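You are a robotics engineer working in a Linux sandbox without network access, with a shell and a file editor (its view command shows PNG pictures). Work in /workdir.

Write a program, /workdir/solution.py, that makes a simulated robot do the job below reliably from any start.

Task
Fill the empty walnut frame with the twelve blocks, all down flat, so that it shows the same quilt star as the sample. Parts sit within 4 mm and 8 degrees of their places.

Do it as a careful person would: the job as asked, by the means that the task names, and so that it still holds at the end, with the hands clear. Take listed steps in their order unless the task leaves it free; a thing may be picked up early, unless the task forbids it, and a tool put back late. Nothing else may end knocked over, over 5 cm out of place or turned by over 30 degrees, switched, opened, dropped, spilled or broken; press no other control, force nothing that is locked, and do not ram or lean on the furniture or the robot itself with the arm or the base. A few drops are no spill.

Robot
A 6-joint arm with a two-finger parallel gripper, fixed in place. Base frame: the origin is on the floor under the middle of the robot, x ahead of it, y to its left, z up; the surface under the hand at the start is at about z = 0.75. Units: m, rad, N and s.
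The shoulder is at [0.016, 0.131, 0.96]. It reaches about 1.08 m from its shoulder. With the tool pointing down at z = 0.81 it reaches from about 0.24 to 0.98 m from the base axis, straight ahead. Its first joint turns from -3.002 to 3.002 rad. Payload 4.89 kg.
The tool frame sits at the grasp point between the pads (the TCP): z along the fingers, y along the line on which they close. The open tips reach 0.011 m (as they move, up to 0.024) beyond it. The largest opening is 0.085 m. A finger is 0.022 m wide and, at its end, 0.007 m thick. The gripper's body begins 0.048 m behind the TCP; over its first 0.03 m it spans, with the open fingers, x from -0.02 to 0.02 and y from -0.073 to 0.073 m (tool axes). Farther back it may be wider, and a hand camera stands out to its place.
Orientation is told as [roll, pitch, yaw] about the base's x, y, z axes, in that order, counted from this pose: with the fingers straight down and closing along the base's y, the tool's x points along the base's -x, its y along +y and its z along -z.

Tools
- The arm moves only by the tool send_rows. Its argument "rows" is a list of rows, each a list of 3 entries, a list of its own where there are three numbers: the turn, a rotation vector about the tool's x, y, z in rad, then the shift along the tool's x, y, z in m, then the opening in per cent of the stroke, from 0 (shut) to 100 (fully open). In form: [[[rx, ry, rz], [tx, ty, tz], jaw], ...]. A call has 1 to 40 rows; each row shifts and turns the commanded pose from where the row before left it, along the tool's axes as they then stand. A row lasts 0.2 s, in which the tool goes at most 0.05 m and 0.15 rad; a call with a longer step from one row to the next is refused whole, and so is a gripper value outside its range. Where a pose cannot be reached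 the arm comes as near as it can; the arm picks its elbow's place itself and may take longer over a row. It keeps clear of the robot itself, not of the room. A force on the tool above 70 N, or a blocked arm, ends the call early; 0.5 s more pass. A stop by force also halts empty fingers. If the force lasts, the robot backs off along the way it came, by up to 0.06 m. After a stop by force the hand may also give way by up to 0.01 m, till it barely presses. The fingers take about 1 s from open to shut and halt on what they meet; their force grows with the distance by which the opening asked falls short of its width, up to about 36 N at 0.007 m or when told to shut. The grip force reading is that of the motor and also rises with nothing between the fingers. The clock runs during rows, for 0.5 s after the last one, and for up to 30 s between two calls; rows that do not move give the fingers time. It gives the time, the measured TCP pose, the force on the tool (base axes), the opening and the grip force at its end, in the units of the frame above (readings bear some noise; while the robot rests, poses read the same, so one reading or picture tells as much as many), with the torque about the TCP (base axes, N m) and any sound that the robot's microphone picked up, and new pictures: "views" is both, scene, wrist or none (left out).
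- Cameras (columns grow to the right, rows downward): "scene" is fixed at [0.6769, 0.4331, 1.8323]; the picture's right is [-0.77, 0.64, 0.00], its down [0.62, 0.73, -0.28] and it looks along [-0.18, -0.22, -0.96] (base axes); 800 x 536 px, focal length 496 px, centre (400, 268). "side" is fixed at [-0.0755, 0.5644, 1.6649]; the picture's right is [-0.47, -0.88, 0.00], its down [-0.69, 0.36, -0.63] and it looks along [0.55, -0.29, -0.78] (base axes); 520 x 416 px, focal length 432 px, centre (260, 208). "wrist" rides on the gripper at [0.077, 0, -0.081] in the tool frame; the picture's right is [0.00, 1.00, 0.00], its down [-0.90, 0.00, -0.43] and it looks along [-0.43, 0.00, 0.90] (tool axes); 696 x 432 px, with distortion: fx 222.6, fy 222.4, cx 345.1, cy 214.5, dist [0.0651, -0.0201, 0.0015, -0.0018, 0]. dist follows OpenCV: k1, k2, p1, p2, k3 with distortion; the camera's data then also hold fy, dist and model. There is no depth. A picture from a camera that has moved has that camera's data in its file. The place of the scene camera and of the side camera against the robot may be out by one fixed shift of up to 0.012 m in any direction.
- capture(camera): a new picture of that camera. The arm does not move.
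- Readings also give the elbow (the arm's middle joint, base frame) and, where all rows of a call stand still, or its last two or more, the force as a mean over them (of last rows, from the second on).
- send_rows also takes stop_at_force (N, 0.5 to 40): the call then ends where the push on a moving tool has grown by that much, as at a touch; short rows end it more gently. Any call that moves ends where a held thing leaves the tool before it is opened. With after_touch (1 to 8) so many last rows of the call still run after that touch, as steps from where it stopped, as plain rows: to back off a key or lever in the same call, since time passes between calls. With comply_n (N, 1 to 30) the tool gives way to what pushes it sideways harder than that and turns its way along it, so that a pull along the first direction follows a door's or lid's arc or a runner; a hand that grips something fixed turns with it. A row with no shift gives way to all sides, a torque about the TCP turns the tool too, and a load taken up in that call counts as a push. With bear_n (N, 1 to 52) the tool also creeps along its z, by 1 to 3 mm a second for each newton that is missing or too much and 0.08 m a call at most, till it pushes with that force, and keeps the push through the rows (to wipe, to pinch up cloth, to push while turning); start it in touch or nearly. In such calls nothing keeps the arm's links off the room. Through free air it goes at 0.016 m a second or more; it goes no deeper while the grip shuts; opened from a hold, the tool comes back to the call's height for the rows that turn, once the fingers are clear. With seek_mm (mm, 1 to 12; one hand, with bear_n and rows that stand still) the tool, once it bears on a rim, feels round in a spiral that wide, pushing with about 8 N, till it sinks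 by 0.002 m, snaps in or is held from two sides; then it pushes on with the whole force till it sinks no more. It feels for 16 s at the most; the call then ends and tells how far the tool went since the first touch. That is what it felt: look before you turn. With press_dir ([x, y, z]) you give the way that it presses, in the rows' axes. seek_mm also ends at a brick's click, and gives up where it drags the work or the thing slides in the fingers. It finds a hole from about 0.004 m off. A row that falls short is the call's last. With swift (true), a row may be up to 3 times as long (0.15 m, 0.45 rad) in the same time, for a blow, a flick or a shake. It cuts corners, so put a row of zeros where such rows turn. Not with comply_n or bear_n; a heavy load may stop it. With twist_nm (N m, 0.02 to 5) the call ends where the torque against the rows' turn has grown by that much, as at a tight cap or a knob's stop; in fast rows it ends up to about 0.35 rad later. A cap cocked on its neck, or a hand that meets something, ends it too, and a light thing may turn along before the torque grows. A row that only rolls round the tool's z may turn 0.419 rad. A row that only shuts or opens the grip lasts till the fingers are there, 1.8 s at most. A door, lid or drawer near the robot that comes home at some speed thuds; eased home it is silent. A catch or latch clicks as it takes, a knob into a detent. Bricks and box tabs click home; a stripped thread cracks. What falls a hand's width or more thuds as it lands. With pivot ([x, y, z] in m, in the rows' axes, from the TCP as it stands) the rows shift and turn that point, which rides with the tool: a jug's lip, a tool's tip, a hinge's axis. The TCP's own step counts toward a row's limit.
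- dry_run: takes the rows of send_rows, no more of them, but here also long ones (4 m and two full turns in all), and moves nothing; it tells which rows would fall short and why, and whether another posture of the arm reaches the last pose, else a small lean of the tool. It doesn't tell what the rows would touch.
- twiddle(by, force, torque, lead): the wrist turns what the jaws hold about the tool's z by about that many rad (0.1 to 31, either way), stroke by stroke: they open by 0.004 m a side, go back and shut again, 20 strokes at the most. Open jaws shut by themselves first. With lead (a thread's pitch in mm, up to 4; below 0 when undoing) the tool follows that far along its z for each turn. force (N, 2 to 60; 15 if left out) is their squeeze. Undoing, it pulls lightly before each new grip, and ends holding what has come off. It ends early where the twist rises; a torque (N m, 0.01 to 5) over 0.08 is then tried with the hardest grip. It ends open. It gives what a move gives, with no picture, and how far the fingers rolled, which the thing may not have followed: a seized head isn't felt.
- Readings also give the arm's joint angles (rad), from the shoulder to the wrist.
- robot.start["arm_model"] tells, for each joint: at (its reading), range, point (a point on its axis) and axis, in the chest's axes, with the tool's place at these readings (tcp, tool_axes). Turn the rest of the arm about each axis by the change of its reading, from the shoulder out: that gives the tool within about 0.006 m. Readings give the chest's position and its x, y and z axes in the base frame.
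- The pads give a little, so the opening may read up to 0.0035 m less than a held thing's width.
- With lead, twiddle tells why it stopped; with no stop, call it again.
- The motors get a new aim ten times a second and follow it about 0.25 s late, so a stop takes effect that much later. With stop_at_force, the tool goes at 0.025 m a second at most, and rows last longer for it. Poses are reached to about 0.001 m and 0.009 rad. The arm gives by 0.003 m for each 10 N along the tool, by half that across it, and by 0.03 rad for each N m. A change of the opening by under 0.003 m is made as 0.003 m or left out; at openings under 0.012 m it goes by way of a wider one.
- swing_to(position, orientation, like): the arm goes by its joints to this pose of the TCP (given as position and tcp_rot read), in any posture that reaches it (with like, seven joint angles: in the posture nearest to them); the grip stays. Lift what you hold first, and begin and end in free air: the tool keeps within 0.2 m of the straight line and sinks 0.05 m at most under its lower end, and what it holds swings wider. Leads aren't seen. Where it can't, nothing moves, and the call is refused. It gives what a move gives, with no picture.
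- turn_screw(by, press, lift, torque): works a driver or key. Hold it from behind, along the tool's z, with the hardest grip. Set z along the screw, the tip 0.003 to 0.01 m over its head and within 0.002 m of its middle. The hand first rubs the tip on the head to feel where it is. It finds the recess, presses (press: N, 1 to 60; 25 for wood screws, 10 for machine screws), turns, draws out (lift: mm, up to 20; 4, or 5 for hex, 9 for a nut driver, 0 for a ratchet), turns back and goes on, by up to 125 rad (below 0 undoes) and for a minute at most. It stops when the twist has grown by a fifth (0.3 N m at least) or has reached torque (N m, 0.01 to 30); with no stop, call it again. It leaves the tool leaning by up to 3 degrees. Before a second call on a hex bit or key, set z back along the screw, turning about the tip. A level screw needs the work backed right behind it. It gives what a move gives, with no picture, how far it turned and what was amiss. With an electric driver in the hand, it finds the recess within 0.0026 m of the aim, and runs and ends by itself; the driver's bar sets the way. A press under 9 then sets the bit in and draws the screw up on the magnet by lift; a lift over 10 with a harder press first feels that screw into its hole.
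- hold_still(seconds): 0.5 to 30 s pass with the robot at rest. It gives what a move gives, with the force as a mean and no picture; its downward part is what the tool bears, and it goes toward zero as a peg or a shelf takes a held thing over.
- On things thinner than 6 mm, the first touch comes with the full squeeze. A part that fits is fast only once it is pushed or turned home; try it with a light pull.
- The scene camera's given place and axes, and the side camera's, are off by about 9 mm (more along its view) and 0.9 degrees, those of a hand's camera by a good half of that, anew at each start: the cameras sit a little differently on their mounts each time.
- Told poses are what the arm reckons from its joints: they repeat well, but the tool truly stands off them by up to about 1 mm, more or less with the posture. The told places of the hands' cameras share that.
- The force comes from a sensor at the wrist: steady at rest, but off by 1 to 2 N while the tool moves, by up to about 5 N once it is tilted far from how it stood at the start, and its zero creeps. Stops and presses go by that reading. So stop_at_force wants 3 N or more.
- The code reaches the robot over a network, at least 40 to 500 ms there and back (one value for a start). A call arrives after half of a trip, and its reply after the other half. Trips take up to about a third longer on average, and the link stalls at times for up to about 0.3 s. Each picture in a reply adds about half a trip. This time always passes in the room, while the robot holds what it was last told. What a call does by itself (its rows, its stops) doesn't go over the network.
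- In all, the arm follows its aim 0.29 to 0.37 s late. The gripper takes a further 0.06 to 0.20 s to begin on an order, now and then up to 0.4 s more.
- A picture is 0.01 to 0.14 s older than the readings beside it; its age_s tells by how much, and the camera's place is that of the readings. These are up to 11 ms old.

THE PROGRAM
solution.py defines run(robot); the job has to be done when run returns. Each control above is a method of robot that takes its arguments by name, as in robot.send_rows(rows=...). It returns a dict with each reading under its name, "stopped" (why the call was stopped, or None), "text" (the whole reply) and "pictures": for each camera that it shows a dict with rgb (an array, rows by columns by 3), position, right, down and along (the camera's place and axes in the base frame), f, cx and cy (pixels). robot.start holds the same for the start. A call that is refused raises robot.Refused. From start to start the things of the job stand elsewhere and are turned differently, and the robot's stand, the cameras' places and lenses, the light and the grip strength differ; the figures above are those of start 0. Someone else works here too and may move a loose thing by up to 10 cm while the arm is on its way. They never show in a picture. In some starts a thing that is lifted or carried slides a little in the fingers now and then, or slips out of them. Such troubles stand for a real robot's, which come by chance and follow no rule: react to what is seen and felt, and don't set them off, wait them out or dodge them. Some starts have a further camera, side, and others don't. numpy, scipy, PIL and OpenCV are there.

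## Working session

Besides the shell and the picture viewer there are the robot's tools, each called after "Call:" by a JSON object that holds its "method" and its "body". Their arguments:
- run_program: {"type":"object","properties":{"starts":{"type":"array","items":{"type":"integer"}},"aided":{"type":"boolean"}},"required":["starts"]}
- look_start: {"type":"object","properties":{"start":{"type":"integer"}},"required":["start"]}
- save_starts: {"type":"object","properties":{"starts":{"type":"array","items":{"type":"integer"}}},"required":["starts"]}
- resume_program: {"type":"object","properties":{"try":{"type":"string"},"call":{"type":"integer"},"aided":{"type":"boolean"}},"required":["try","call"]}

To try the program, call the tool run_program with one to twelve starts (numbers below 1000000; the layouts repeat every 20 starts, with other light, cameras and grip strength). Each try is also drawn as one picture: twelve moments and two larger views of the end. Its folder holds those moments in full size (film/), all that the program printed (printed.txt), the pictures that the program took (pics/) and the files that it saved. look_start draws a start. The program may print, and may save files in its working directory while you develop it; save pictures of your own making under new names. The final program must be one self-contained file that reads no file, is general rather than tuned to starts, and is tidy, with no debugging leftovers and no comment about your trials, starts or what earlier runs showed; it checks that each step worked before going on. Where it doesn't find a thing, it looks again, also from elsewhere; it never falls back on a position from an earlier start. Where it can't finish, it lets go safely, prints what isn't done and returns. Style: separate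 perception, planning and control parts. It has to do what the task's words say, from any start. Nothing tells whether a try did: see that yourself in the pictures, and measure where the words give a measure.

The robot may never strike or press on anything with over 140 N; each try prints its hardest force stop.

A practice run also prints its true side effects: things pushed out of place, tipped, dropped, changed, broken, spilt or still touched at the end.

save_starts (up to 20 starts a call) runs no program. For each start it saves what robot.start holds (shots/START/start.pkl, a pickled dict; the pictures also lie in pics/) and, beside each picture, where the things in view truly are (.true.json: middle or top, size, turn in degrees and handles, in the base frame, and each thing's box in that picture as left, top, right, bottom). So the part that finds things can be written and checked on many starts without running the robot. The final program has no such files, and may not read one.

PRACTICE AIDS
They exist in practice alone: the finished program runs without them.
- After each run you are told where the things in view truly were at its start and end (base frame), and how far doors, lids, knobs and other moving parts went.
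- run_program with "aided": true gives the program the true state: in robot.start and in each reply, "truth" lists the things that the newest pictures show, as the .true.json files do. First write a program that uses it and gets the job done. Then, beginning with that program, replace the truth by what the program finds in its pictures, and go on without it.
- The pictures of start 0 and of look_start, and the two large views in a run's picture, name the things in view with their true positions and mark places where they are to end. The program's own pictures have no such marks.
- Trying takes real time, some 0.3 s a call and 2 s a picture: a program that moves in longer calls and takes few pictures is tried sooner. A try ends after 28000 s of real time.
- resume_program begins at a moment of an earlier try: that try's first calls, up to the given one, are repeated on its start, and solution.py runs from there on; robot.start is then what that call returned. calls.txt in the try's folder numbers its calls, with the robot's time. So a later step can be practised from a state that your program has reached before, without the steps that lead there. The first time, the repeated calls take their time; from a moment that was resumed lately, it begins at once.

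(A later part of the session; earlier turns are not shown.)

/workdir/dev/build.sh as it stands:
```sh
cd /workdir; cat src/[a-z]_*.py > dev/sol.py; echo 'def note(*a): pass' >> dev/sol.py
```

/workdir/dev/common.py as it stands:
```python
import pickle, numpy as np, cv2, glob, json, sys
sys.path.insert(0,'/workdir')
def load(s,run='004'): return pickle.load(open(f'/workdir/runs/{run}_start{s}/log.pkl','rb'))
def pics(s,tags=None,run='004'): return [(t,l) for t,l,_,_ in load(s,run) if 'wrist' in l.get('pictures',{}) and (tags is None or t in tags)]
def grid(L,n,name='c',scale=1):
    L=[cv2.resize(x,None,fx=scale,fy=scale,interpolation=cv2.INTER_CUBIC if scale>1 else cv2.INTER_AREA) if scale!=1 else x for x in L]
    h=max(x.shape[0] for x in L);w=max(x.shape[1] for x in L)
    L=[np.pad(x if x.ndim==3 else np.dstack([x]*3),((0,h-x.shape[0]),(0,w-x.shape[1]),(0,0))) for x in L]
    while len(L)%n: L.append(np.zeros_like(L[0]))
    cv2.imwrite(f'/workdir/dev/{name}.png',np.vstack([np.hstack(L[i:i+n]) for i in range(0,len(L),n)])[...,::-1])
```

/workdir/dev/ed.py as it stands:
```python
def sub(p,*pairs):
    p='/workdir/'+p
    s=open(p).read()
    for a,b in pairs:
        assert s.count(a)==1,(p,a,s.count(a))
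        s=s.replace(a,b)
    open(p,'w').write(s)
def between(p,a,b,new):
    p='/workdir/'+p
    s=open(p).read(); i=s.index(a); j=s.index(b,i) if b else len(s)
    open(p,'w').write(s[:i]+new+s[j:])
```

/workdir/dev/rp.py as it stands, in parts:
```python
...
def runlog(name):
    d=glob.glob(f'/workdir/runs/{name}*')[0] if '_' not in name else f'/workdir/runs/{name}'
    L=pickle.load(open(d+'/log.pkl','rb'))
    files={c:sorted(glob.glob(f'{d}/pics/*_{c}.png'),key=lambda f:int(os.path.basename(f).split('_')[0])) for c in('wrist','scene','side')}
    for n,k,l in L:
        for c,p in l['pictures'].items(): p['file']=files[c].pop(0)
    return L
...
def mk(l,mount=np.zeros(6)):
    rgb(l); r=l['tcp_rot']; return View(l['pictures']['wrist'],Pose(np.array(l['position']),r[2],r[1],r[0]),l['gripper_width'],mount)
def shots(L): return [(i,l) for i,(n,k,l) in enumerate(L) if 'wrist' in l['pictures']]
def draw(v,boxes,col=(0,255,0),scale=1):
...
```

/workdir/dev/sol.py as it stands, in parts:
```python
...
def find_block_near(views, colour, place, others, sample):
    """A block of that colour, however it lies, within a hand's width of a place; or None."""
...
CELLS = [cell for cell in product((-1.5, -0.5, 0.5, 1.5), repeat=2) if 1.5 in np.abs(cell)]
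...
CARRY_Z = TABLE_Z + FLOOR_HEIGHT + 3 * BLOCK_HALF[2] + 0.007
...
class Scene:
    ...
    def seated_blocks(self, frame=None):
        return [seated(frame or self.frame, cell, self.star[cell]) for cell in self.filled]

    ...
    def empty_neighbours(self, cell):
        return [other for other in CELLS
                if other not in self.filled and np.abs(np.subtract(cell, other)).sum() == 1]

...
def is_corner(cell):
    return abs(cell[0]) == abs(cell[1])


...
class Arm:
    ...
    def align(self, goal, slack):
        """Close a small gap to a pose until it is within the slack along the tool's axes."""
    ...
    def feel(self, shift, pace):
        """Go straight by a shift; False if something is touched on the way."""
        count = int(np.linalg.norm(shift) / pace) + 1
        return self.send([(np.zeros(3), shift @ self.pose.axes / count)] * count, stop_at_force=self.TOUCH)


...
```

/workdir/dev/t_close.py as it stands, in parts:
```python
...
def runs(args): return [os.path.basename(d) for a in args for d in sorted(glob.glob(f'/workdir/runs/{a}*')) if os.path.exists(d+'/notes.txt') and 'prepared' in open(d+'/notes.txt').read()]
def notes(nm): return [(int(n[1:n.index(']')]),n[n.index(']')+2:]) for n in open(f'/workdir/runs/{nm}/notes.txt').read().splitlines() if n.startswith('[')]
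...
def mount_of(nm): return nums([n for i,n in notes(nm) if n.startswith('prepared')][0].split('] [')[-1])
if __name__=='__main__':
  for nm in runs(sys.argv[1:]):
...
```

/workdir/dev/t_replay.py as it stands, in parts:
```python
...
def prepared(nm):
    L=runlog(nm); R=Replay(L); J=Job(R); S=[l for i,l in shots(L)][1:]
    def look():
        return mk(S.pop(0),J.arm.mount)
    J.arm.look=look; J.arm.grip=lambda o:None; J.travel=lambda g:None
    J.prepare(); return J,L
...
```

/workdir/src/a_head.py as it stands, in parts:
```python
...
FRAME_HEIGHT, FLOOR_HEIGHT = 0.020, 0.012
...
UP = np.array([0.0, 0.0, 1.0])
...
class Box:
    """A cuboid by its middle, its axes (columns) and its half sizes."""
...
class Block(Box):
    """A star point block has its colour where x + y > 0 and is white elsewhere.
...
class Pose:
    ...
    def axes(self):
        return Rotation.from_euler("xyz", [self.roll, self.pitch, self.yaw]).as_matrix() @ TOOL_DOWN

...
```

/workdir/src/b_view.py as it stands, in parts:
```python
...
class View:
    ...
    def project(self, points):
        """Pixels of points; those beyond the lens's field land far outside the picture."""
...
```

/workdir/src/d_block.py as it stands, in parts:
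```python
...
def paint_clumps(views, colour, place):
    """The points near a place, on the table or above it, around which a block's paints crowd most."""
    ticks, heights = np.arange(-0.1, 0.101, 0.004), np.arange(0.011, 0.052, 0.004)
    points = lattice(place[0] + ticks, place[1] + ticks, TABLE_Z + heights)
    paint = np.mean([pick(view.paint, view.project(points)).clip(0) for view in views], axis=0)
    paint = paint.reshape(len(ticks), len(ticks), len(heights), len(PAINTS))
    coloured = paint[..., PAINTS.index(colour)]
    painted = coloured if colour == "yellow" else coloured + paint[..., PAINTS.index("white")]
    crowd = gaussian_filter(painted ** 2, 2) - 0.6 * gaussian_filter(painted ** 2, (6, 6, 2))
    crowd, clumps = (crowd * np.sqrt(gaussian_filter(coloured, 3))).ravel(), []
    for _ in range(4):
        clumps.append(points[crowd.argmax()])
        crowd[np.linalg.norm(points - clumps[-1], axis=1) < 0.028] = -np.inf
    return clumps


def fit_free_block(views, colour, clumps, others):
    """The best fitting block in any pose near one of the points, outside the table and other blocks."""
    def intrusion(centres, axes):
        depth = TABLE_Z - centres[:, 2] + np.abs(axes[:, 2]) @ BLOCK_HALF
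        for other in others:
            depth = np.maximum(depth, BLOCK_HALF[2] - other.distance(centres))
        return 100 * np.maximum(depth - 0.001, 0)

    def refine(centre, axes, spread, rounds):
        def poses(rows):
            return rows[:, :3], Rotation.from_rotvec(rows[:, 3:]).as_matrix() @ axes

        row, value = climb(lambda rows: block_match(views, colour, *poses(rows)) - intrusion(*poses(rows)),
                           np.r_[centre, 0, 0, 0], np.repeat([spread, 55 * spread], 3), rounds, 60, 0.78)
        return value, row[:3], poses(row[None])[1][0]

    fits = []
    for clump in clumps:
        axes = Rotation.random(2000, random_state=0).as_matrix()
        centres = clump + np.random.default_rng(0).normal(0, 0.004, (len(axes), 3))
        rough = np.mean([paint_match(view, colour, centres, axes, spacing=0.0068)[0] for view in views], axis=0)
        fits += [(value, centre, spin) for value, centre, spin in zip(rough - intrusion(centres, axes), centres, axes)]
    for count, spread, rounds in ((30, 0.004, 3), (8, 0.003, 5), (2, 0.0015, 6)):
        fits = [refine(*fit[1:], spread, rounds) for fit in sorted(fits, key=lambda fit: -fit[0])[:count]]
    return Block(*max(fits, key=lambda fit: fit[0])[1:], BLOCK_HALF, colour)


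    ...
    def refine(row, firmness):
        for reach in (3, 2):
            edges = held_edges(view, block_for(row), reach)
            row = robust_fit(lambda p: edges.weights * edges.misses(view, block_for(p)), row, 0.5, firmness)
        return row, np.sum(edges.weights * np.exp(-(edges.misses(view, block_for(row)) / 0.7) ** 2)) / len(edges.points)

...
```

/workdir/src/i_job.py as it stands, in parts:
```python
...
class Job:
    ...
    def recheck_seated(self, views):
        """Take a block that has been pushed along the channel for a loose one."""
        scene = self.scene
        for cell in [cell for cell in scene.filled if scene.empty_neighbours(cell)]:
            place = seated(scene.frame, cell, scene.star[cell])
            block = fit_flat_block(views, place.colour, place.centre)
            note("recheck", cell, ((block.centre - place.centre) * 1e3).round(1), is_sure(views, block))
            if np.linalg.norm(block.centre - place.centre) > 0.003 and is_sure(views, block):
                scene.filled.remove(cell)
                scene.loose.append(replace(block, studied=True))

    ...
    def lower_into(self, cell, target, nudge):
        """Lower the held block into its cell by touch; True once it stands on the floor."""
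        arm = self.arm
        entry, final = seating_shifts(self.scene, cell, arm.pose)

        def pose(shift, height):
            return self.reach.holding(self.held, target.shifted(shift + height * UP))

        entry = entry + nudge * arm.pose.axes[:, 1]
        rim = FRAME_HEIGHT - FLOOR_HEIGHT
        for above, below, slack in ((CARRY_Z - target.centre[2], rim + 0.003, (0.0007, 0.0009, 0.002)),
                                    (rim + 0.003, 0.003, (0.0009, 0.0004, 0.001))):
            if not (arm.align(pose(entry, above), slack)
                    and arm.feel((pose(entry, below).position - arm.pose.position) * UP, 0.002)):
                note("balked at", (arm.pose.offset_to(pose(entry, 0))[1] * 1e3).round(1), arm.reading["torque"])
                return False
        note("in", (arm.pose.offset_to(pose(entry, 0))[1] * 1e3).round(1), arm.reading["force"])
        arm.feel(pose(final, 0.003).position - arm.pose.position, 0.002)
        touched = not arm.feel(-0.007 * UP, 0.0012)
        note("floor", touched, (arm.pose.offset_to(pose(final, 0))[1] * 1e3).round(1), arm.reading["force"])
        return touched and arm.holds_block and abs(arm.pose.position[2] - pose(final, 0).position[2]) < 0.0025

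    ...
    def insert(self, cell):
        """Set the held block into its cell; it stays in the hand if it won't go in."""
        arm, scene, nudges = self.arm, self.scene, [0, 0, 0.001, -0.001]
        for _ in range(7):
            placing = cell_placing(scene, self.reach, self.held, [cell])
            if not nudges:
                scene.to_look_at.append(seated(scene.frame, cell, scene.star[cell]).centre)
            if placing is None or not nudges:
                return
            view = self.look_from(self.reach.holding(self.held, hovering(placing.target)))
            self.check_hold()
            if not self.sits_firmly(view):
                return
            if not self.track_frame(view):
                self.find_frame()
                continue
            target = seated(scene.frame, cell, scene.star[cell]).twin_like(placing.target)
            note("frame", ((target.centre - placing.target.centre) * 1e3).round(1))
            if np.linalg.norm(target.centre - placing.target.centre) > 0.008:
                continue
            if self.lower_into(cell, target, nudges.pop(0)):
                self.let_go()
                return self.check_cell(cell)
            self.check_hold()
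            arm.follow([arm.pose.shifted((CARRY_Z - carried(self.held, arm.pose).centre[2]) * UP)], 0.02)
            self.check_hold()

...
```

```bash
cd /workdir; python3 dev/summ.py 009 | grep -v "plan.*None" | cut -c1-130
```

```text
== 009_start18 [592] cpu 136
   [12] cal 5 0.96
   [44] DROP yellow [0.661 0.361 0.833]
   [52] free yellow [0.666 0.368 0.78 ] [-0.37 -0.14 -0.92] 1.42 0.69 [0.96 1.98 0.61]
   [77] DROP yellow [0.652 0.341 0.844]
   [85] free yellow [0.699 0.367 0.781] [-0.03  0.02  1.  ] 1.42 0.67 [0.93 2.04 0.62]
   [125] held [ 1.  -0.8  2.8] False
   [130] floor True [-1.   0.5  2.7] [0.9, -0.6, 0.7]
   [133] held [-0.1 -0.   0. ] True
   [135] laid True [0.765 0.236 0.761] True [ 1.  -0.2  4.3]
   [151] DROP yellow [0.693 0.471 0.832]
   [159] free yellow [0.719 0.575 0.76 ] [-0. -0. -1.] 1.32 1.31 [0.93 1.7  0.52]
   [173] DROP yellow [0.707 0.449 0.833]
   [181] free yellow [0.707 0.425 0.78 ] [-1.   -0.03 -0.01] 1.17 0.5 [0.78 1.97 0.58]
   [206] DROP yellow [0.715 0.474 0.845]
   [214] recheck (-1.5, -1.5) [ 0.2 -8.7  0. ] False
   [214] free yellow [0.618 0.578 0.761] [-0.01  0.03 -1.  ] 0.7 0.7 [0.45 0.87 0.32]
   [214] around [0.715 0.474 0.77 ] yellow None
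   [228] DROP yellow [0.702 0.588 0.825]
   [236] free yellow [0.672 0.553 0.761] [0.01 0.02 1.  ] 1.08 1.08 [0.6  1.44 0.6 ]
   [288] DROP yellow [0.757 0.403 0.844]
   [296] free yellow [0.727 0.401 0.781] [ 0.03  0.01 -1.  ] 1.22 0.56 [0.72 1.73 0.63]
   [318] trouble the arm has not got where it was sent
   [332] held [-0.1 -0.7  2.7] False
   [368] held [ 0.2 -0.5  2.3] False
   [389] DROP teal [0.715 0.442 0.832]
   [397] recheck (-1.5, -1.5) [ 0.  -3.6  0. ] True
   [397] free teal [0.715 0.438 0.779] [-0.08  0.32 -0.94] 1.32 0.38 [0.85 2.01 0.62]
   [518] plan teal [0.754 0.609 0.761] (1.5, 0.5) [1.77 0.17 0.05 0.11]
   [529] frame [-1.2  1.   0. ]
   [537] plan teal [0.687 0.699 0.761] (-0.5, 1.5) [1.3  0.17 0.05 0.27]
   [555] free teal [0.694 0.628 0.761] [-0.02  0.01 -1.  ] 1.42 1.44 [0.89 2.04 0.67]
   [573] floor True [-0.2 -0.5  3.3] [0.8, 0.2, 0.9]
   [576] held [ 0.5 -0.2  2.4] False
  final ok
== 009_start23 [580] cpu 158
   [12] cal 5 0.92
   [37] DROP yellow [0.705 0.439 0.824]
   [45] free yellow [0.714 0.446 0.771] [-0.04 -0.75  0.66] 0.91 0.6 [0.43 0.91 0.57]
   [47] way [-0.31 -0.21  0.93]
   [70] DROP yellow [0.602 0.197 0.833]
   [78] free yellow [0.604 0.167 0.767] [-1.   -0.01 -0.04] 1.12 0.77 [0.89 1.58 0.49]
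   [125] DROP yellow [0.612 0.304 0.832]
   [133] free yellow [0.607 0.305 0.781] [-0.02  0.04 -1.  ] 1.34 0.6 [0.82 1.9  0.62]
   [159] DROP yellow [0.718 0.497 0.837]
   [167] free yellow [0.623 0.409 0.762] [ 0.    0.05 -1.  ] 0.53 0.53 [0.24 0.69 0.32]
   [167] around [0.716 0.495 0.77 ] yellow None
   [181] DROP yellow [0.616 0.323 0.833]
   [189] free yellow [0.612 0.326 0.778] [-0.25 -0.07  0.96] 1.1 0.53 [0.59 1.63 0.61]
   [213] DROP yellow [0.517 0.31  0.824]
   [221] free yellow [0.441 0.322 0.765] [ 0.13 -0.1  -0.99] 0.66 0.58 [0.54 0.55 0.22]
   [221] around [0.518 0.309 0.77 ] yellow None
   [227] free yellow [0.522 0.327 0.77 ] [ 0.02 -0.73 -0.68] 0.89 0.55 [0.43 1.05 0.57]
   [253] DROP yellow [0.569 0.316 0.832]
   [261] free yellow [0.585 0.334 0.777] [-0.27 -0.04 -0.96] 1.31 0.71 [0.9  1.87 0.59]
   [286] DROP yellow [0.547 0.289 0.833]
   [294] free yellow [0.534 0.304 0.768] [-1.    0.01 -0.01] 1.11 0.69 [0.74 1.3  0.55]
   [332] missed 0.0213 None [ 0.4 -0.4  0.6]
   [334] trouble the fingers have not got hold of a yellow block
   [340] free yellow [0.44  0.51  0.763] [ 0.01  0.15 -0.99] 0.56 0.54 [0.49 0.51 0.18]
   [340] around [0.51  0.472 0.77 ] yellow None
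   [354] DROP yellow [0.691 0.028 0.837]
   [362] free yellow [0.781 0.027 0.761] [-0.04  0.01 -1.  ] 1.25 1.23 [0.83 1.82 0.53]
   [380] plan yellow [0.781 0.027 0.761] (1.5, 1.5) [-0.51  0.17  0.04  0.11]
   [397] balked at [1.9 0.3 5.3] [-0.12, 0.0, -0.01]
   [403] balked at [1.4 0.3 5.8] [-0.15, 0.02, -0.03]
   [409] balked at [1.9 0.6 6.3] [-0.18, 0.01, -0.02]
   [526] frame [1.2 0.9 0. ]
   [537] way [-0.29 -0.23  0.93]
   [544] frame [-0.3 -1.2  0. ]
   [554] plan red [ 0.761 -0.111  0.761] (-0.5, -1.5) [-2.91  0.52  0.05  0.21]
   [557] way [-0.62  0.1   0.78]
  final ok
== 009_start5 [417] cpu 86
   [12] cal 5 0.95
   [79] DROP yellow [0.778 0.247 0.832]
   [87] free yellow [0.789 0.253 0.778] [ 0.08  0.26 -0.96] 1.09 0.56 [0.56 1.48 0.63]
   [111] DROP yellow [0.818 0.267 0.845]
   [119] track 0.75 [727.8 276. ] 0.82
   [119] recheck (-1.5, 1.5) [-0.9 -3.7  0. ] False
   [119] free yellow [0.91  0.23  0.761] [ 0.03 -0.01 -1.  ] 1.37 1.36 [0.92 1.55 0.57]
   [222] DROP red [0.751 0.22  0.833]
   [230] free red [0.752 0.22  0.787] [-0.6   0.39  0.7 ] 1.34 0.18 [0.87 2.15 0.63]
   [275] DROP red [0.752 0.196 0.833]
   [283] free red [0.8   0.128 0.762] [-0.03 -0.04 -1.  ] 1.2 1.2 [0.8  1.96 0.61]
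   [337] trouble the arm has not got where it was sent
   [354] balked at [ 0.7 -0.5 21. ] [0.06, -0.06, 0.02]
   [360] DROP teal [0.729 0.205 0.843]
   [368] free teal [0.745 0.11  0.761] [-0.06 -0.01  1.  ] 1.05 1.03 [0.93 2.18 0.6 ]
   [386] plan teal [0.779 0.604 0.761] (1.5, 0.5) [0.32 0.35 0.05 0.21]
   [392] free teal [0.778 0.603 0.761] [-0.03 -0.01 -1.  ] 1.44 1.44 [0.85 1.93 0.72]
   [392] plan teal [0.778 0.603 0.761] (1.5, 0.5) [0.34 0.35 0.05 0.21]
   [394] way [-0.28 -0.24  0.93]
   [401] frame [ 0.2 -1.8  0. ]
  final ok
```

```bash
cd /workdir/dev; python3 - <<'E'
from rp import *
from t_close import *
for nm,rng in (('009_start18',range(313,321)),('009_start5',range(333,340)),('009_start23',range(388,418))):
    L=runlog(nm); print(nm,[n for i,n in notes(nm) if rng[0]-12<=i<=rng[-1] and n[:4] in('plan','held','fram','in [','floo')])
    for i in rng:
        n,k,l=L[i]; print(i,len(k['rows']),k.get('stop_at_force'),l['position'],l['tcp_rot'],l['force'],l['gripper_width'],l['stopped'] and l['stopped'][:70], 'short' in l['text'] and l['text'][:200])
L=runlog('009_start23')
for i in (391,398,404,410):
    while not L[i][2]['pictures']: i+=1
    l=L[i][2]; print(i,l['position'],l['tcp_rot'],[(t['name'][:4],t['centre'],t['yaw']) for t in l['truth'] if 'block' in t['name'] and t['centre'][2]>0.79 or 'frame' in t['name']])
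E
```

```text
009_start18 ['plan yellow [0.765 0.236 0.761] (1.5, 1.5) [-0.64  0.    0.05  0.11]']
313 1 None [0.7638, 0.2357, 0.7829] [0.002, -0.004, -0.656] [0.4, -0.1, 0.1] 0.034 None False
314 2 None [0.7639, 0.2357, 0.7868] [0.002, -0.004, -0.656] [0.2, -0.1, -0.4] 0.034 None False
315 8 4.0 [0.764, 0.2359, 0.8233] [0.002, -0.004, -0.656] [0.3, -0.4, -0.3] 0.034 None False
316 14 None [0.817, 0.3931, 0.8414] [0.009, 0.342, -0.297] [0.2, 0.3, 0.0] 0.034 None time: 699.5
position: [0.817, 0.3931, 0.8414]
tcp_rot: [0.009, 0.342, -0.297]
force: [0.2, 0.3, 0.0]
torque: [-0.03, 0.02, 0.04]
gripper_width: 0.034
grip_force: 30.7
joint angles: [0.267, 1.393, 0.0,
317 8 None [0.8067, 0.3917, 0.8562] [0.009, 0.366, -0.265] [0.3, 0.5, -0.2] 0.034 None time: 701.0
position: [0.8067, 0.3917, 0.8562]
tcp_rot: [0.009, 0.366, -0.265]
force: [0.3, 0.5, -0.2]
torque: [-0.07, 0.05, 0.05]
gripper_width: 0.034
grip_force: 31.2
joint angles: [0.269, 1.356, 0.
318 11 None [0.7635, 0.2354, 0.8255] [-0.002, -0.002, -0.648] [0.4, -0.3, -0.2] 0.034 None False
319 22 4.0 [0.7642, 0.2353, 0.7829] [-0.002, -0.002, -0.648] [0.2, -0.4, 0.5] 0.034 stopped in row 20: the force on the tool changed by as much as was ask False
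320 1 None [0.7642, 0.2353, 0.7828] [-0.002, -0.002, -0.648] [0.3, -0.4, -0.1] 0.048 None False
009_start5 ['in [-0.1  0.3  2.9] [-0.4, -0.4, -0.2]', 'floor True [0.2 0.3 1.2] [0.2, -0.6, 0.5]', 'plan teal [ 0.742 -0.058  0.761] (1.5, 0.5) [-0.55  0.    0.05  0.21]']
333 2 None [0.7423, -0.0576, 0.7882] [0.004, 0.003, -0.569] [-0.5, -0.5, -0.6] 0.0343 None False
334 8 4.0 [0.742, -0.0575, 0.8254] [0.004, 0.003, -0.569] [0.2, -0.2, -1.1] 0.0343 None False
335 25 None [0.7826, 0.5586, 0.8495] [0.003, 0.084, -0.78] [-0.4, -1.5, -0.5] 0.0343 None time: 799.0
position: [0.7826, 0.5586, 0.8495]
tcp_rot: [0.003, 0.084, -0.78]
force: [-0.4, -1.5, -0.5]
torque: [0.21, -0.08, -0.01]
gripper_width: 0.0343
grip_force: 28.7
joint angles: [0.489, 1.37, 
336 7 None [0.7756, 0.5642, 0.8629] [0.002, 0.085, -0.789] [0.1, -0.7, -1.0] 0.0343 None time: 801.0
position: [0.7756, 0.5642, 0.8629]
tcp_rot: [0.002, 0.085, -0.789]
force: [0.1, -0.7, -1.0]
torque: [0.11, 0.0, 0.01]
gripper_width: 0.0343
grip_force: 29.0
joint angles: [0.497, 1.372, 0.
337 10 None [0.7059, 0.4221, 0.8259] [0.004, 0.0, -0.382] [0.3, -0.8, 0.0] 0.0343 None False
338 22 4.0 [0.7059, 0.422, 0.7844] [0.002, 0.0, -0.382] [0.3, 0.0, 0.7] 0.0343 stopped in row 19: the force on the tool changed by as much as was ask False
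339 1 None [0.7059, 0.422, 0.7844] [0.002, 0.0, -0.382] [0.1, -0.3, -0.1] 0.0481 None False
009_start23 ['floor True [-0.1 -0.4  0.3] [0.0, 0.2, 0.3]', 'plan yellow [0.781 0.027 0.761] (1.5, 1.5) [-0.51  0.17  0.04  0.11]', 'held [-0.6 -1.2  0.3] False', 'frame [0.  0.1 0. ]', 'held [-0.3 -0.1 -0.2] False', 'frame [ 0.1 -0.1  0. ]', 'held [ 0.1  0.1 -0.2] False', 'frame [-0.1 -0.1  0. ]', 'held [ 0.2 -0.1  0. ] False', 'frame [-0.   0.1  0. ]', 'in [ 0.7 -0.1  2.9] [0.5, 0.9, 0.3]']
388 8 4.0 [0.7781, 0.0297, 0.8267] [-0.002, -0.174, -0.527] [-0.3, 0.4, 0.4] 0.0344 None False
389 11 None [0.6787, 0.3319, 0.8264] [0.005, -0.176, -0.004] [0.1, 0.7, -0.1] 0.0344 None False
390 1 None [0.6787, 0.3316, 0.8263] [0.005, -0.176, -0.004] [0.3, 0.7, 0.0] 0.0344 None False
391 1 None [0.6739, 0.3327, 0.826] [0.005, -0.174, -0.004] [-0.2, 0.3, 0.9] 0.0344 None False
392 1 None [0.675, 0.3332, 0.8266] [0.005, -0.176, -0.005] [-0.8, 0.9, 0.6] 0.0344 None False
393 1 None [0.6738, 0.3327, 0.8263] [0.0, -0.182, 0.005] [-0.1, 0.4, 0.9] 0.0344 None False
394 1 None [0.6745, 0.3333, 0.8275] [0.0, -0.182, 0.005] [0.1, 0.2, 1.0] 0.0344 None False
395 10 4.0 [0.6754, 0.3328, 0.8078] [0.0, -0.182, 0.005] [1.0, 0.8, 0.1] 0.0344 None False
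396 4 4.0 [0.6755, 0.3326, 0.8031] [0.0, -0.182, 0.005] [0.0, 0.6, 0.3] 0.0344 stopped in row 4: the force on the tool changed by as much as was aske False
397 3 None [0.6753, 0.3326, 0.8265] [0.0, -0.182, 0.005] [0.6, 0.8, -1.0] 0.0344 None False
398 2 None [0.6774, 0.3333, 0.8265] [0.0, -0.169, 0.006] [0.8, 1.2, 0.6] 0.0344 None False
399 1 None [0.6774, 0.3333, 0.8265] [0.0, -0.169, 0.006] [0.9, 1.0, 0.2] 0.0344 None False
400 1 None [0.6748, 0.3331, 0.8264] [0.0, -0.169, 0.006] [0.2, 0.3, 0.2] 0.0344 None False
401 10 4.0 [0.6747, 0.3333, 0.8084] [0.0, -0.169, 0.006] [0.5, -0.1, 0.3] 0.0344 None False
402 5 4.0 [0.6748, 0.3327, 0.8033] [-0.002, -0.168, 0.006] [-0.1, -0.3, -0.6] 0.0344 stopped in row 5: the force on the tool changed by as much as was aske False
403 3 None [0.675, 0.3329, 0.8269] [0.0, -0.169, 0.006] [0.6, 0.8, -0.3] 0.0344 None False
404 2 None [0.677, 0.3327, 0.8266] [0.0, -0.182, -0.003] [0.0, 0.5, -0.3] 0.0344 None False
405 1 None [0.6769, 0.3328, 0.8263] [0.0, -0.182, -0.003] [0.0, 0.6, -0.3] 0.0344 None False
406 1 None [0.6745, 0.3336, 0.8265] [0.0, -0.182, -0.003] [0.3, 0.5, 0.6] 0.0344 None False
407 10 4.0 [0.6746, 0.3336, 0.8081] [0.0, -0.182, -0.003] [0.3, 1.1, 1.1] 0.0344 None False
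408 4 4.0 [0.6752, 0.3331, 0.8037] [-0.002, -0.182, -0.003] [0.3, -0.2, 0.9] 0.0344 stopped in row 4: the force on the tool changed by as much as was aske False
409 3 None [0.6744, 0.3341, 0.8264] [0.0, -0.182, -0.003] [0.4, 0.8, -0.1] 0.0344 None False
410 2 None [0.678, 0.3324, 0.8255] [0.006, -0.176, 0.005] [-0.1, 0.3, 0.1] 0.0344 None False
411 1 None [0.6779, 0.3324, 0.8254] [0.006, -0.175, 0.005] [0.1, 0.3, 0.2] 0.0344 None False
412 1 None [0.6749, 0.3325, 0.826] [0.006, -0.175, 0.003] [0.2, 0.6, 0.2] 0.0339 None False
413 9 4.0 [0.6746, 0.3318, 0.8097] [0.006, -0.175, 0.005] [0.1, 1.0, 0.4] 0.0339 None False
414 1 None [0.6746, 0.3319, 0.8079] [0.006, -0.176, 0.005] [0.1, 0.6, 0.8] 0.0339 None False
415 4 4.0 [0.6748, 0.332, 0.8002] [0.006, -0.176, 0.005] [0.5, 0.9, 0.3] 0.0339 None False
416 3 4.0 [0.6782, 0.3335, 0.8001] [0.004, -0.175, 0.003] [-1.0, -1.3, 0.4] 0.0339 None False
417 6 4.0 [0.6788, 0.3336, 0.7974] [0.004, -0.176, 0.003] [0.5, 0.0, 0.9] 0.0339 stopped in row 5: the force on the tool changed by as much as was aske False
399 [0.6774, 0.3333, 0.8265] [0.0, -0.169, 0.006] [('waln', [0.63, 0.28, 0.76], -90.0), ('corn', [0.68, 0.333, 0.803], -179.0)]
399 [0.6774, 0.3333, 0.8265] [0.0, -0.169, 0.006] [('waln', [0.63, 0.28, 0.76], -90.0), ('corn', [0.68, 0.333, 0.803], -179.0)]
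405 [0.6769, 0.3328, 0.8263] [0.0, -0.182, -0.003] [('waln', [0.63, 0.28, 0.76], -90.0), ('corn', [0.68, 0.333, 0.803], -180.0)]
411 [0.6779, 0.3324, 0.8254] [0.006, -0.175, 0.005] [('waln', [0.63, 0.28, 0.76], -90.0), ('corn', [0.681, 0.333, 0.802], -179.0)]
```

```bash
cd /workdir/dev; python3 - <<'E'
from ed import *
sub('src/i_job.py',('''        entry = entry + nudge * arm.pose.axes[:, 1]
        rim = FRAME_HEIGHT - FLOOR_HEIGHT
        for above, below, slack in ((CARRY_Z - target.centre[2], rim + 0.003, (0.0007, 0.0009, 0.002)),
                                    (rim + 0.003, 0.003, (0.0009, 0.0004, 0.001))):
            if not (arm.align(pose(entry, above), slack)
                    and arm.feel((pose(entry, below).position - arm.pose.position) * UP, 0.002)):
''','''        def sink(height):
            return arm.feel((pose(entry, height).position - arm.pose.position) * UP, 0.002)

        entry = entry + nudge * arm.pose.axes[:, 1]
        rim = FRAME_HEIGHT - FLOOR_HEIGHT
        for above, below, slack in ((CARRY_Z - target.centre[2], rim + 0.003, (0.0007, 0.0009, 0.002)),
                                    (rim + 0.003, 0.003, (0.0009, 0.0004, 0.001))):
            # A brush with the edge of the cell stops the arm once, but lets the block past.
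            if not (arm.align(pose(entry, above), slack) and (sink(below) or (arm.holds_block and sink(below)))):
'''),
("[0, 0, 0.001, -0.001]","[0, 0.0009, -0.0009, 0]"),
('''        for cell in [cell for cell in scene.filled if scene.empty_neighbours(cell)]:
''','''        for cell in [cell for cell in scene.filled if scene.empty_neighbours(cell)]:
            ways = np.subtract(scene.empty_neighbours(cell), cell) @ scene.frame.axes[:, :2].T
'''),
("if np.linalg.norm(block.centre - place.centre) > 0.003 and","if max(ways @ (block.centre - place.centre)) > 0.003 and"))
E
cat > t_free.py <<'E'
from rp import *
from t_close import *
import functools
def cases(args):
    for nm in runs(args):
        if not os.path.exists(f'/workdir/runs/{nm}/cases.pkl'): continue
        L=runlog(nm); m=mount_of(nm); S=shots(L)
        for i,eyes,colour,place,others,sample in pickle.load(open(f'/workdir/runs/{nm}/cases.pkl','rb')):
            ls=[[l for j,l in S if j<i and np.allclose(l['pictures']['wrist']['position'],e)][-1] for e in eyes]
            others=[Block(**b) for b in others]; sample=[Box(**b) for b in sample]
            T=[t for l in ls for t in l['truth'] if 'block' in t['name'] and ('corner' in t['name'])==(colour=='yellow') and all(np.linalg.norm(t['centre']-o.centre)>0.012 for o in others)]
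            t=min(T,key=lambda t:np.linalg.norm(t['centre']-place))['centre'] if T else [9,9,9]
            yield f'{nm[2:].replace("_start","/")}:{i}',[mk(l,m) for l in ls],colour,place,others,sample,np.array(t)
            for l in ls: l['pictures']['wrist'].pop('rgb',0)
def tile(v,p,boxes,r0=0.05,size=200):
    c=v.project(p).astype(int).clip(0,[695,431]); r=int(np.clip(r0*222/np.linalg.norm(v.eye-p),20,150))
    im=np.pad(draw(v,boxes,scale=2),((300,300),(300,300),(0,0)))[2*(c[1]+150-r):2*(c[1]+150+r),2*(c[0]+150-r):2*(c[0]+150+r)]
    return cv2.resize(im,(size,size),interpolation=cv2.INTER_AREA)
if __name__=='__main__':
    out=[]; sol.note=lambda *a: globals().__setitem__('last',a[3:])
    for nm,V,colour,place,others,sample,t in cases(sys.argv[1:]):
        t0=time.time(); b=find_block_near(V,colour,place,others,sample)
        err=None if b is None else ((b.centre-t)*1e3).round(1)
        bad=b is None or np.abs(err).max()>2.5
        print(nm,len(V),colour,'off',(np.abs(t-place)[:2].max()*1e3).round(),err,*last,round(time.time()-t0,1),'<<<' if bad else '')
        if bad and t[0]<2: out+=[tile(v,t,[b] if b else []) for v in V[:3]]
    if out: grid(out,6)
E
python3 t_free.py 009
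```

```text
9/18:52 3 yellow off 9.0 [ 1.2 -1.7  0.4] [-0.37 -0.14 -0.92] 1.42 0.69 [0.96 1.98 0.61] 3.5 
9/18:85 3 yellow off 48.0 [ 0.3 -1.2  0.1] [-0.03  0.02  1.  ] 1.42 0.67 [0.93 2.04 0.62] 3.8 
9/18:159 3 yellow off 104.0 [ 0.9 -0.6  0. ] [-0. -0. -1.] 1.32 1.32 [0.93 1.7  0.52] 2.7 
9/18:181 3 yellow off 24.0 [ 0.6 -0.8  1.4] [-1.   -0.03 -0.01] 1.17 0.5 [0.78 1.97 0.58] 2.9 
9/18:214 3 yellow off 105.0 None [-0.01  0.03 -1.  ] 0.71 0.7 [0.45 0.87 0.32] 3.6 <<<
9/18:236 3 yellow off 35.0 [ 1.  -1.2  0. ] [0.01 0.02 1.  ] 1.08 1.08 [0.6  1.44 0.6 ] 2.7 
9/18:296 3 yellow off 31.0 [ 0.5 -0.9  0.1] [ 0.03  0.01 -1.  ] 1.22 0.56 [0.72 1.73 0.63] 2.5 
9/18:397 3 teal off 2.0 [ 1.  -1.6  0.8] [-0.08  0.32 -0.94] 1.32 0.38 [0.85 2.01 0.62] 2.8 
9/18:555 3 teal off 45.0 [ 0.9 -1.   0. ] [-0.02  0.01 -1.  ] 1.42 1.44 [0.89 2.04 0.67] 2.8 
9/23:45 3 yellow off 10.0 [-0.7 -0.5  1.8] [-0.04 -0.75  0.66] 0.91 0.6 [0.43 0.92 0.57] 3.2 
9/23:78 3 yellow off 29.0 [ 0.1 -0.9  0.3] [-1.   -0.01 -0.04] 1.12 0.77 [0.9  1.58 0.49] 3.1 
9/23:133 3 yellow off 4.0 [-0.4 -0.4  0.5] [-0.02  0.04 -1.  ] 1.34 0.6 [0.82 1.9  0.62] 2.5 
9/23:167 3 yellow off 93.0 None [ 0.    0.05 -1.  ] 0.53 0.53 [0.24 0.69 0.32] 3.6 <<<
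9/23:189 3 yellow off 3.0 [-1.  -0.3  0.3] [-0.03 -0.25 -0.97] 1.1 0.53 [0.59 1.62 0.61] 3.2 
9/23:221 3 yellow off 19.0 None [ 0.13 -0.1  -0.99] 0.66 0.58 [0.54 0.56 0.22] 3.6 <<<
9/23:227 6 yellow off 19.0 [-0.5 -0.8  1.3] [ 0.02 -0.73 -0.68] 0.89 0.55 [0.43 1.05 0.57] 7.2 
9/23:261 3 yellow off 19.0 [-0.2 -1.   0.1] [-0.27 -0.04 -0.96] 1.31 0.71 [0.9  1.86 0.59] 3.4 
9/23:294 3 yellow off 15.0 [-0.1 -1.   0.7] [-1.    0.01 -0.01] 1.11 0.69 [0.74 1.3  0.55] 2.7 
9/23:340 3 yellow off 55.0 None [ 0.01  0.15 -0.99] 0.56 0.54 [0.49 0.51 0.18] 2.7 <<<
9/23:362 3 yellow off 90.0 [ 0.  -1.2 -1. ] [ 0.03 -0.04  1.  ] 1.25 1.23 [0.82 1.81 0.53] 2.5 
9/5:87 3 yellow off 12.0 [-0.7  1.1 -1. ] [ 0.08  0.26 -0.96] 1.09 0.56 [0.56 1.48 0.63] 2.7 
9/5:119 3 yellow off 93.0 [-0.9  0.9  0. ] [0.   0.01 1.  ] 1.37 1.36 [0.94 1.58 0.56] 2.6 
9/5:230 3 red off 2.0 [-1.   1.2  0.6] [-0.6   0.39  0.7 ] 1.34 0.18 [0.87 2.15 0.63] 2.6 
9/5:283 3 red off 68.0 [-0.9  0.3  0. ] [-0.03 -0.02  1.  ] 1.2 1.2 [0.8  1.92 0.61] 3.0 
9/5:368 3 teal off 96.0 [-0.7  0.8  0. ] [-0.   -0.06 -1.  ] 1.04 1.04 [0.91 2.14 0.62] 3.2 
9/5:392 3 teal off 2.0 [-0.8  1.4  0. ] [-0.03 -0.01 -1.  ] 1.44 1.44 [0.85 1.93 0.73] 2.7 
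```

View /workdir/dev/c.png

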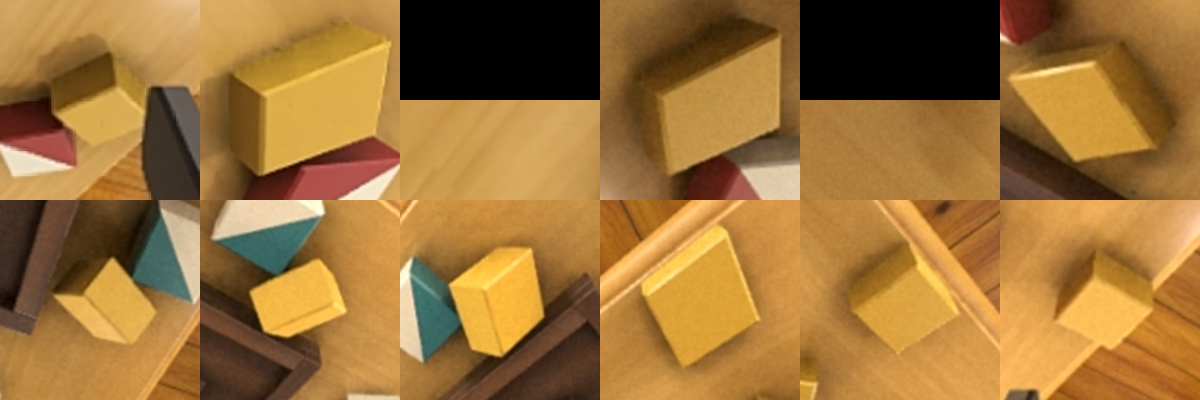

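```bash
cd /workdir/dev; python3 - <<'E'
from ed import *
sub('src/d_block.py',('''        fits += [(value, centre, spin) for value, centre, spin in zip(rough - intrusion(centres, axes), centres, axes)]
    for count, spread, rounds in ((30, 0.004, 3), (8, 0.003, 5), (2, 0.0015, 6)):
''','''        fits += [refine(centres[i], axes[i], 0.004, 3) for i in np.argsort(intrusion(centres, axes) - rough)[:9]]
    for count, spread, rounds in ((12, 0.003, 5), (3, 0.0015, 6)):
'''),("    for _ in range(4):\n        clumps","    for _ in range(5):\n        clumps"))
E
python3 t_free.py 009 | awk '{print $1,$2,$3,$5,$6,$7,$8,$9,$NF,$(NF-1)}' | paste - - ; cat > t6.py <<'E'
from t_free import *
from t_replay import prepared
sol.note=print
J,L=prepared('008_start3'); sc=J.scene; sc.filled={c for c in CELLS if is_corner(c)}|{(-1.5,-.5),(-1.5,.5)}
V=[mk(l,J.arm.mount) for i,l in shots(L) if 328<i<336]
b=find_block_near(V,'red',np.array([.608,.324,.77]),sc.seated_blocks(),sc.sample); print(b and b.centre)
E
python3 t6.py | tail -2
```

```text
9/18:52 3 yellow 9.0 [ 1.1 -1.3 0.1] 4.4 0.61]	9/18:85 3 yellow 48.0 [ 0.3 -1.2 -0.4] 5.1 0.61]
9/18:159 3 yellow 104.0 [ 0.9 -0.5 0. 4.9 0.53]	9/18:181 3 yellow 24.0 [ 0.9 -1. 1.2] 5.4 0.57]
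9/18:214 3 yellow 105.0 None [-0.04 0.01 1. <<< 4.8	9/18:236 3 yellow 35.0 [ 0.8 -1.1 0. 5.0 0.61]
9/18:296 3 yellow 31.0 [ 0.6 -1. 0.2] 5.0 0.63]	9/18:397 3 teal 2.0 [ 1. -1.6 0.8] 5.4 0.62]
9/18:555 3 teal 45.0 [ 0.9 -1.1 0. 4.7 ]	9/23:45 3 yellow 10.0 [-0.6 -0.3 1.4] [ 5.2 0.57]
9/23:78 3 yellow 29.0 [-0.1 -0.6 0.9] [ 4.8 0.49]	9/23:133 3 yellow 4.0 [-0.3 -0.1 -0. ] 4.8 0.61]
9/23:167 3 yellow 93.0 None [ 0. 0.05 <<< 4.7	9/23:189 3 yellow 3.0 [-1. -0.3 0.3] [-0.03 4.4 0.61]
9/23:221 3 yellow 19.0 [-0.6 -0.7 1.3] [ 4.2 0.54]	9/23:227 6 yellow 19.0 [-0.5 -0.8 1.3] [ 8.3 0.57]
9/23:261 3 yellow 19.0 [-0.2 -1. 0.1] [-0.27 4.7 0.59]	9/23:294 3 yellow 15.0 [-0.1 -1. 0.7] [-1. 4.5 0.55]
9/23:340 3 yellow 55.0 [-0.3 -1.1 0. ] 4.6 0.47]	9/23:362 3 yellow 90.0 [ 0.2 -1.1 -1. 4.6 0.53]
9/5:87 3 yellow 12.0 [-0.7 1.1 -1. ] 5.1 0.63]	9/5:119 3 yellow 93.0 [-0.9 0.9 0. ] 4.6 0.56]
9/5:230 3 red 2.0 [-1.1 1.3 0.3] [-0.6 4.5 0.62]	9/5:283 3 red 68.0 [-0.9 0.2 0. ] 4.7 ]
9/5:368 3 teal 96.0 [-0.7 0.8 0. ] 4.6 0.62]	9/5:392 3 teal 2.0 [-0.7 1.3 0. ] 4.4 0.71]
free red [0.627 0.326 0.785] [-0.92 -0.38  0.03] 1.26 0.03 [0.9  1.99 0.58]
[0.62745326 0.3257446  0.78497006]
```

```bash
cd /workdir && ls . src dev && wc -l src/*.py && cat dev/stage.sh dev/z_dev.py
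```

```text
.:
dev
pics
runs
shots
solution.py
src
start0

dev:
build.sh
c.png
col.py
common.py
crop.py
d.png
ed.py
mont.py
mounts.pkl
ms0.png
ms1.png
ms2.png
ms3.png
ms4.png
mw0.png
mw1.png
mw2.png
mw3.png
mw4.png
rect.py
rp.py
sh.py
sol.py
stage.sh
stage_drop.sh
summ.py
t1.py
t2.py
t3.py
t4.py
t5.py
t6.py
t_blocks.py
t_cal.py
t_cal2.py
t_close.py
t_dims.py
t_free.py
t_held.py
t_paint.py
t_plan.py
t_q.py
t_q2.py
t_rel.py
t_replay.py
t_room.py
t_sample.py
z_dev.py
z_drop.py

src:
a_head.py
b_view.py
c_frame.py
d_block.py
e_star.py
f_relief.py
g_plan.py
h_arm.py
i_job.py
  196 src/a_head.py
  206 src/b_view.py
  114 src/c_frame.py
  266 src/d_block.py
   96 src/e_star.py
   32 src/f_relief.py
  389 src/g_plan.py
   84 src/h_arm.py
  390 src/i_job.py
 1773 total
cd /workdir; sh dev/build.sh; cat src/[a-z]_*.py dev/z_dev.py > solution.py


import pickle as _pickle, traceback as _tb, time as _time
_LOG, _NOTES = [], []
def note(*a):
    _NOTES.append(f"[{len(_LOG)}] " + " ".join(str(x) for x in a))
class _Proxy:
    def __init__(s, r):
        s.r, s.start, s.Refused = r, r.start, r.Refused
        s.keep('start', {}, r.start)
    def keep(s, n, k, l):
        d = dict(l); d['pictures'] = {c: {a: b for a, b in p.items() if a != 'rgb'} for c, p in l.get('pictures', {}).items()}
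        _LOG.append((n, k, d))
    def __getattr__(s, n):
        def call(**k):
            l = getattr(s.r, n)(**k); s.keep(n, k, l); return l
        return call
_CASES = []
_fbn = find_block_near
def find_block_near(views, colour, place, others, sample):
    plain = lambda b: dict(vars(b))
    _CASES.append((len(_LOG), [v.told_eye for v in views], colour, place, [plain(b) for b in others], [plain(b) for b in sample]))
    return _fbn(views, colour, place, others, sample)
_run = run
def run(robot):
    t = _time.process_time()
    try:
        _run(_Proxy(robot))
    except Exception:
        note(_tb.format_exc()); print(_tb.format_exc()[-600:])
    note('cpu', round(_time.process_time() - t))
    _pickle.dump(_LOG, open('log.pkl', 'wb'))
    _pickle.dump(_CASES, open('cases.pkl', 'wb'))
    open('notes.txt', 'w').write("\n".join(_NOTES) + "\n")
```

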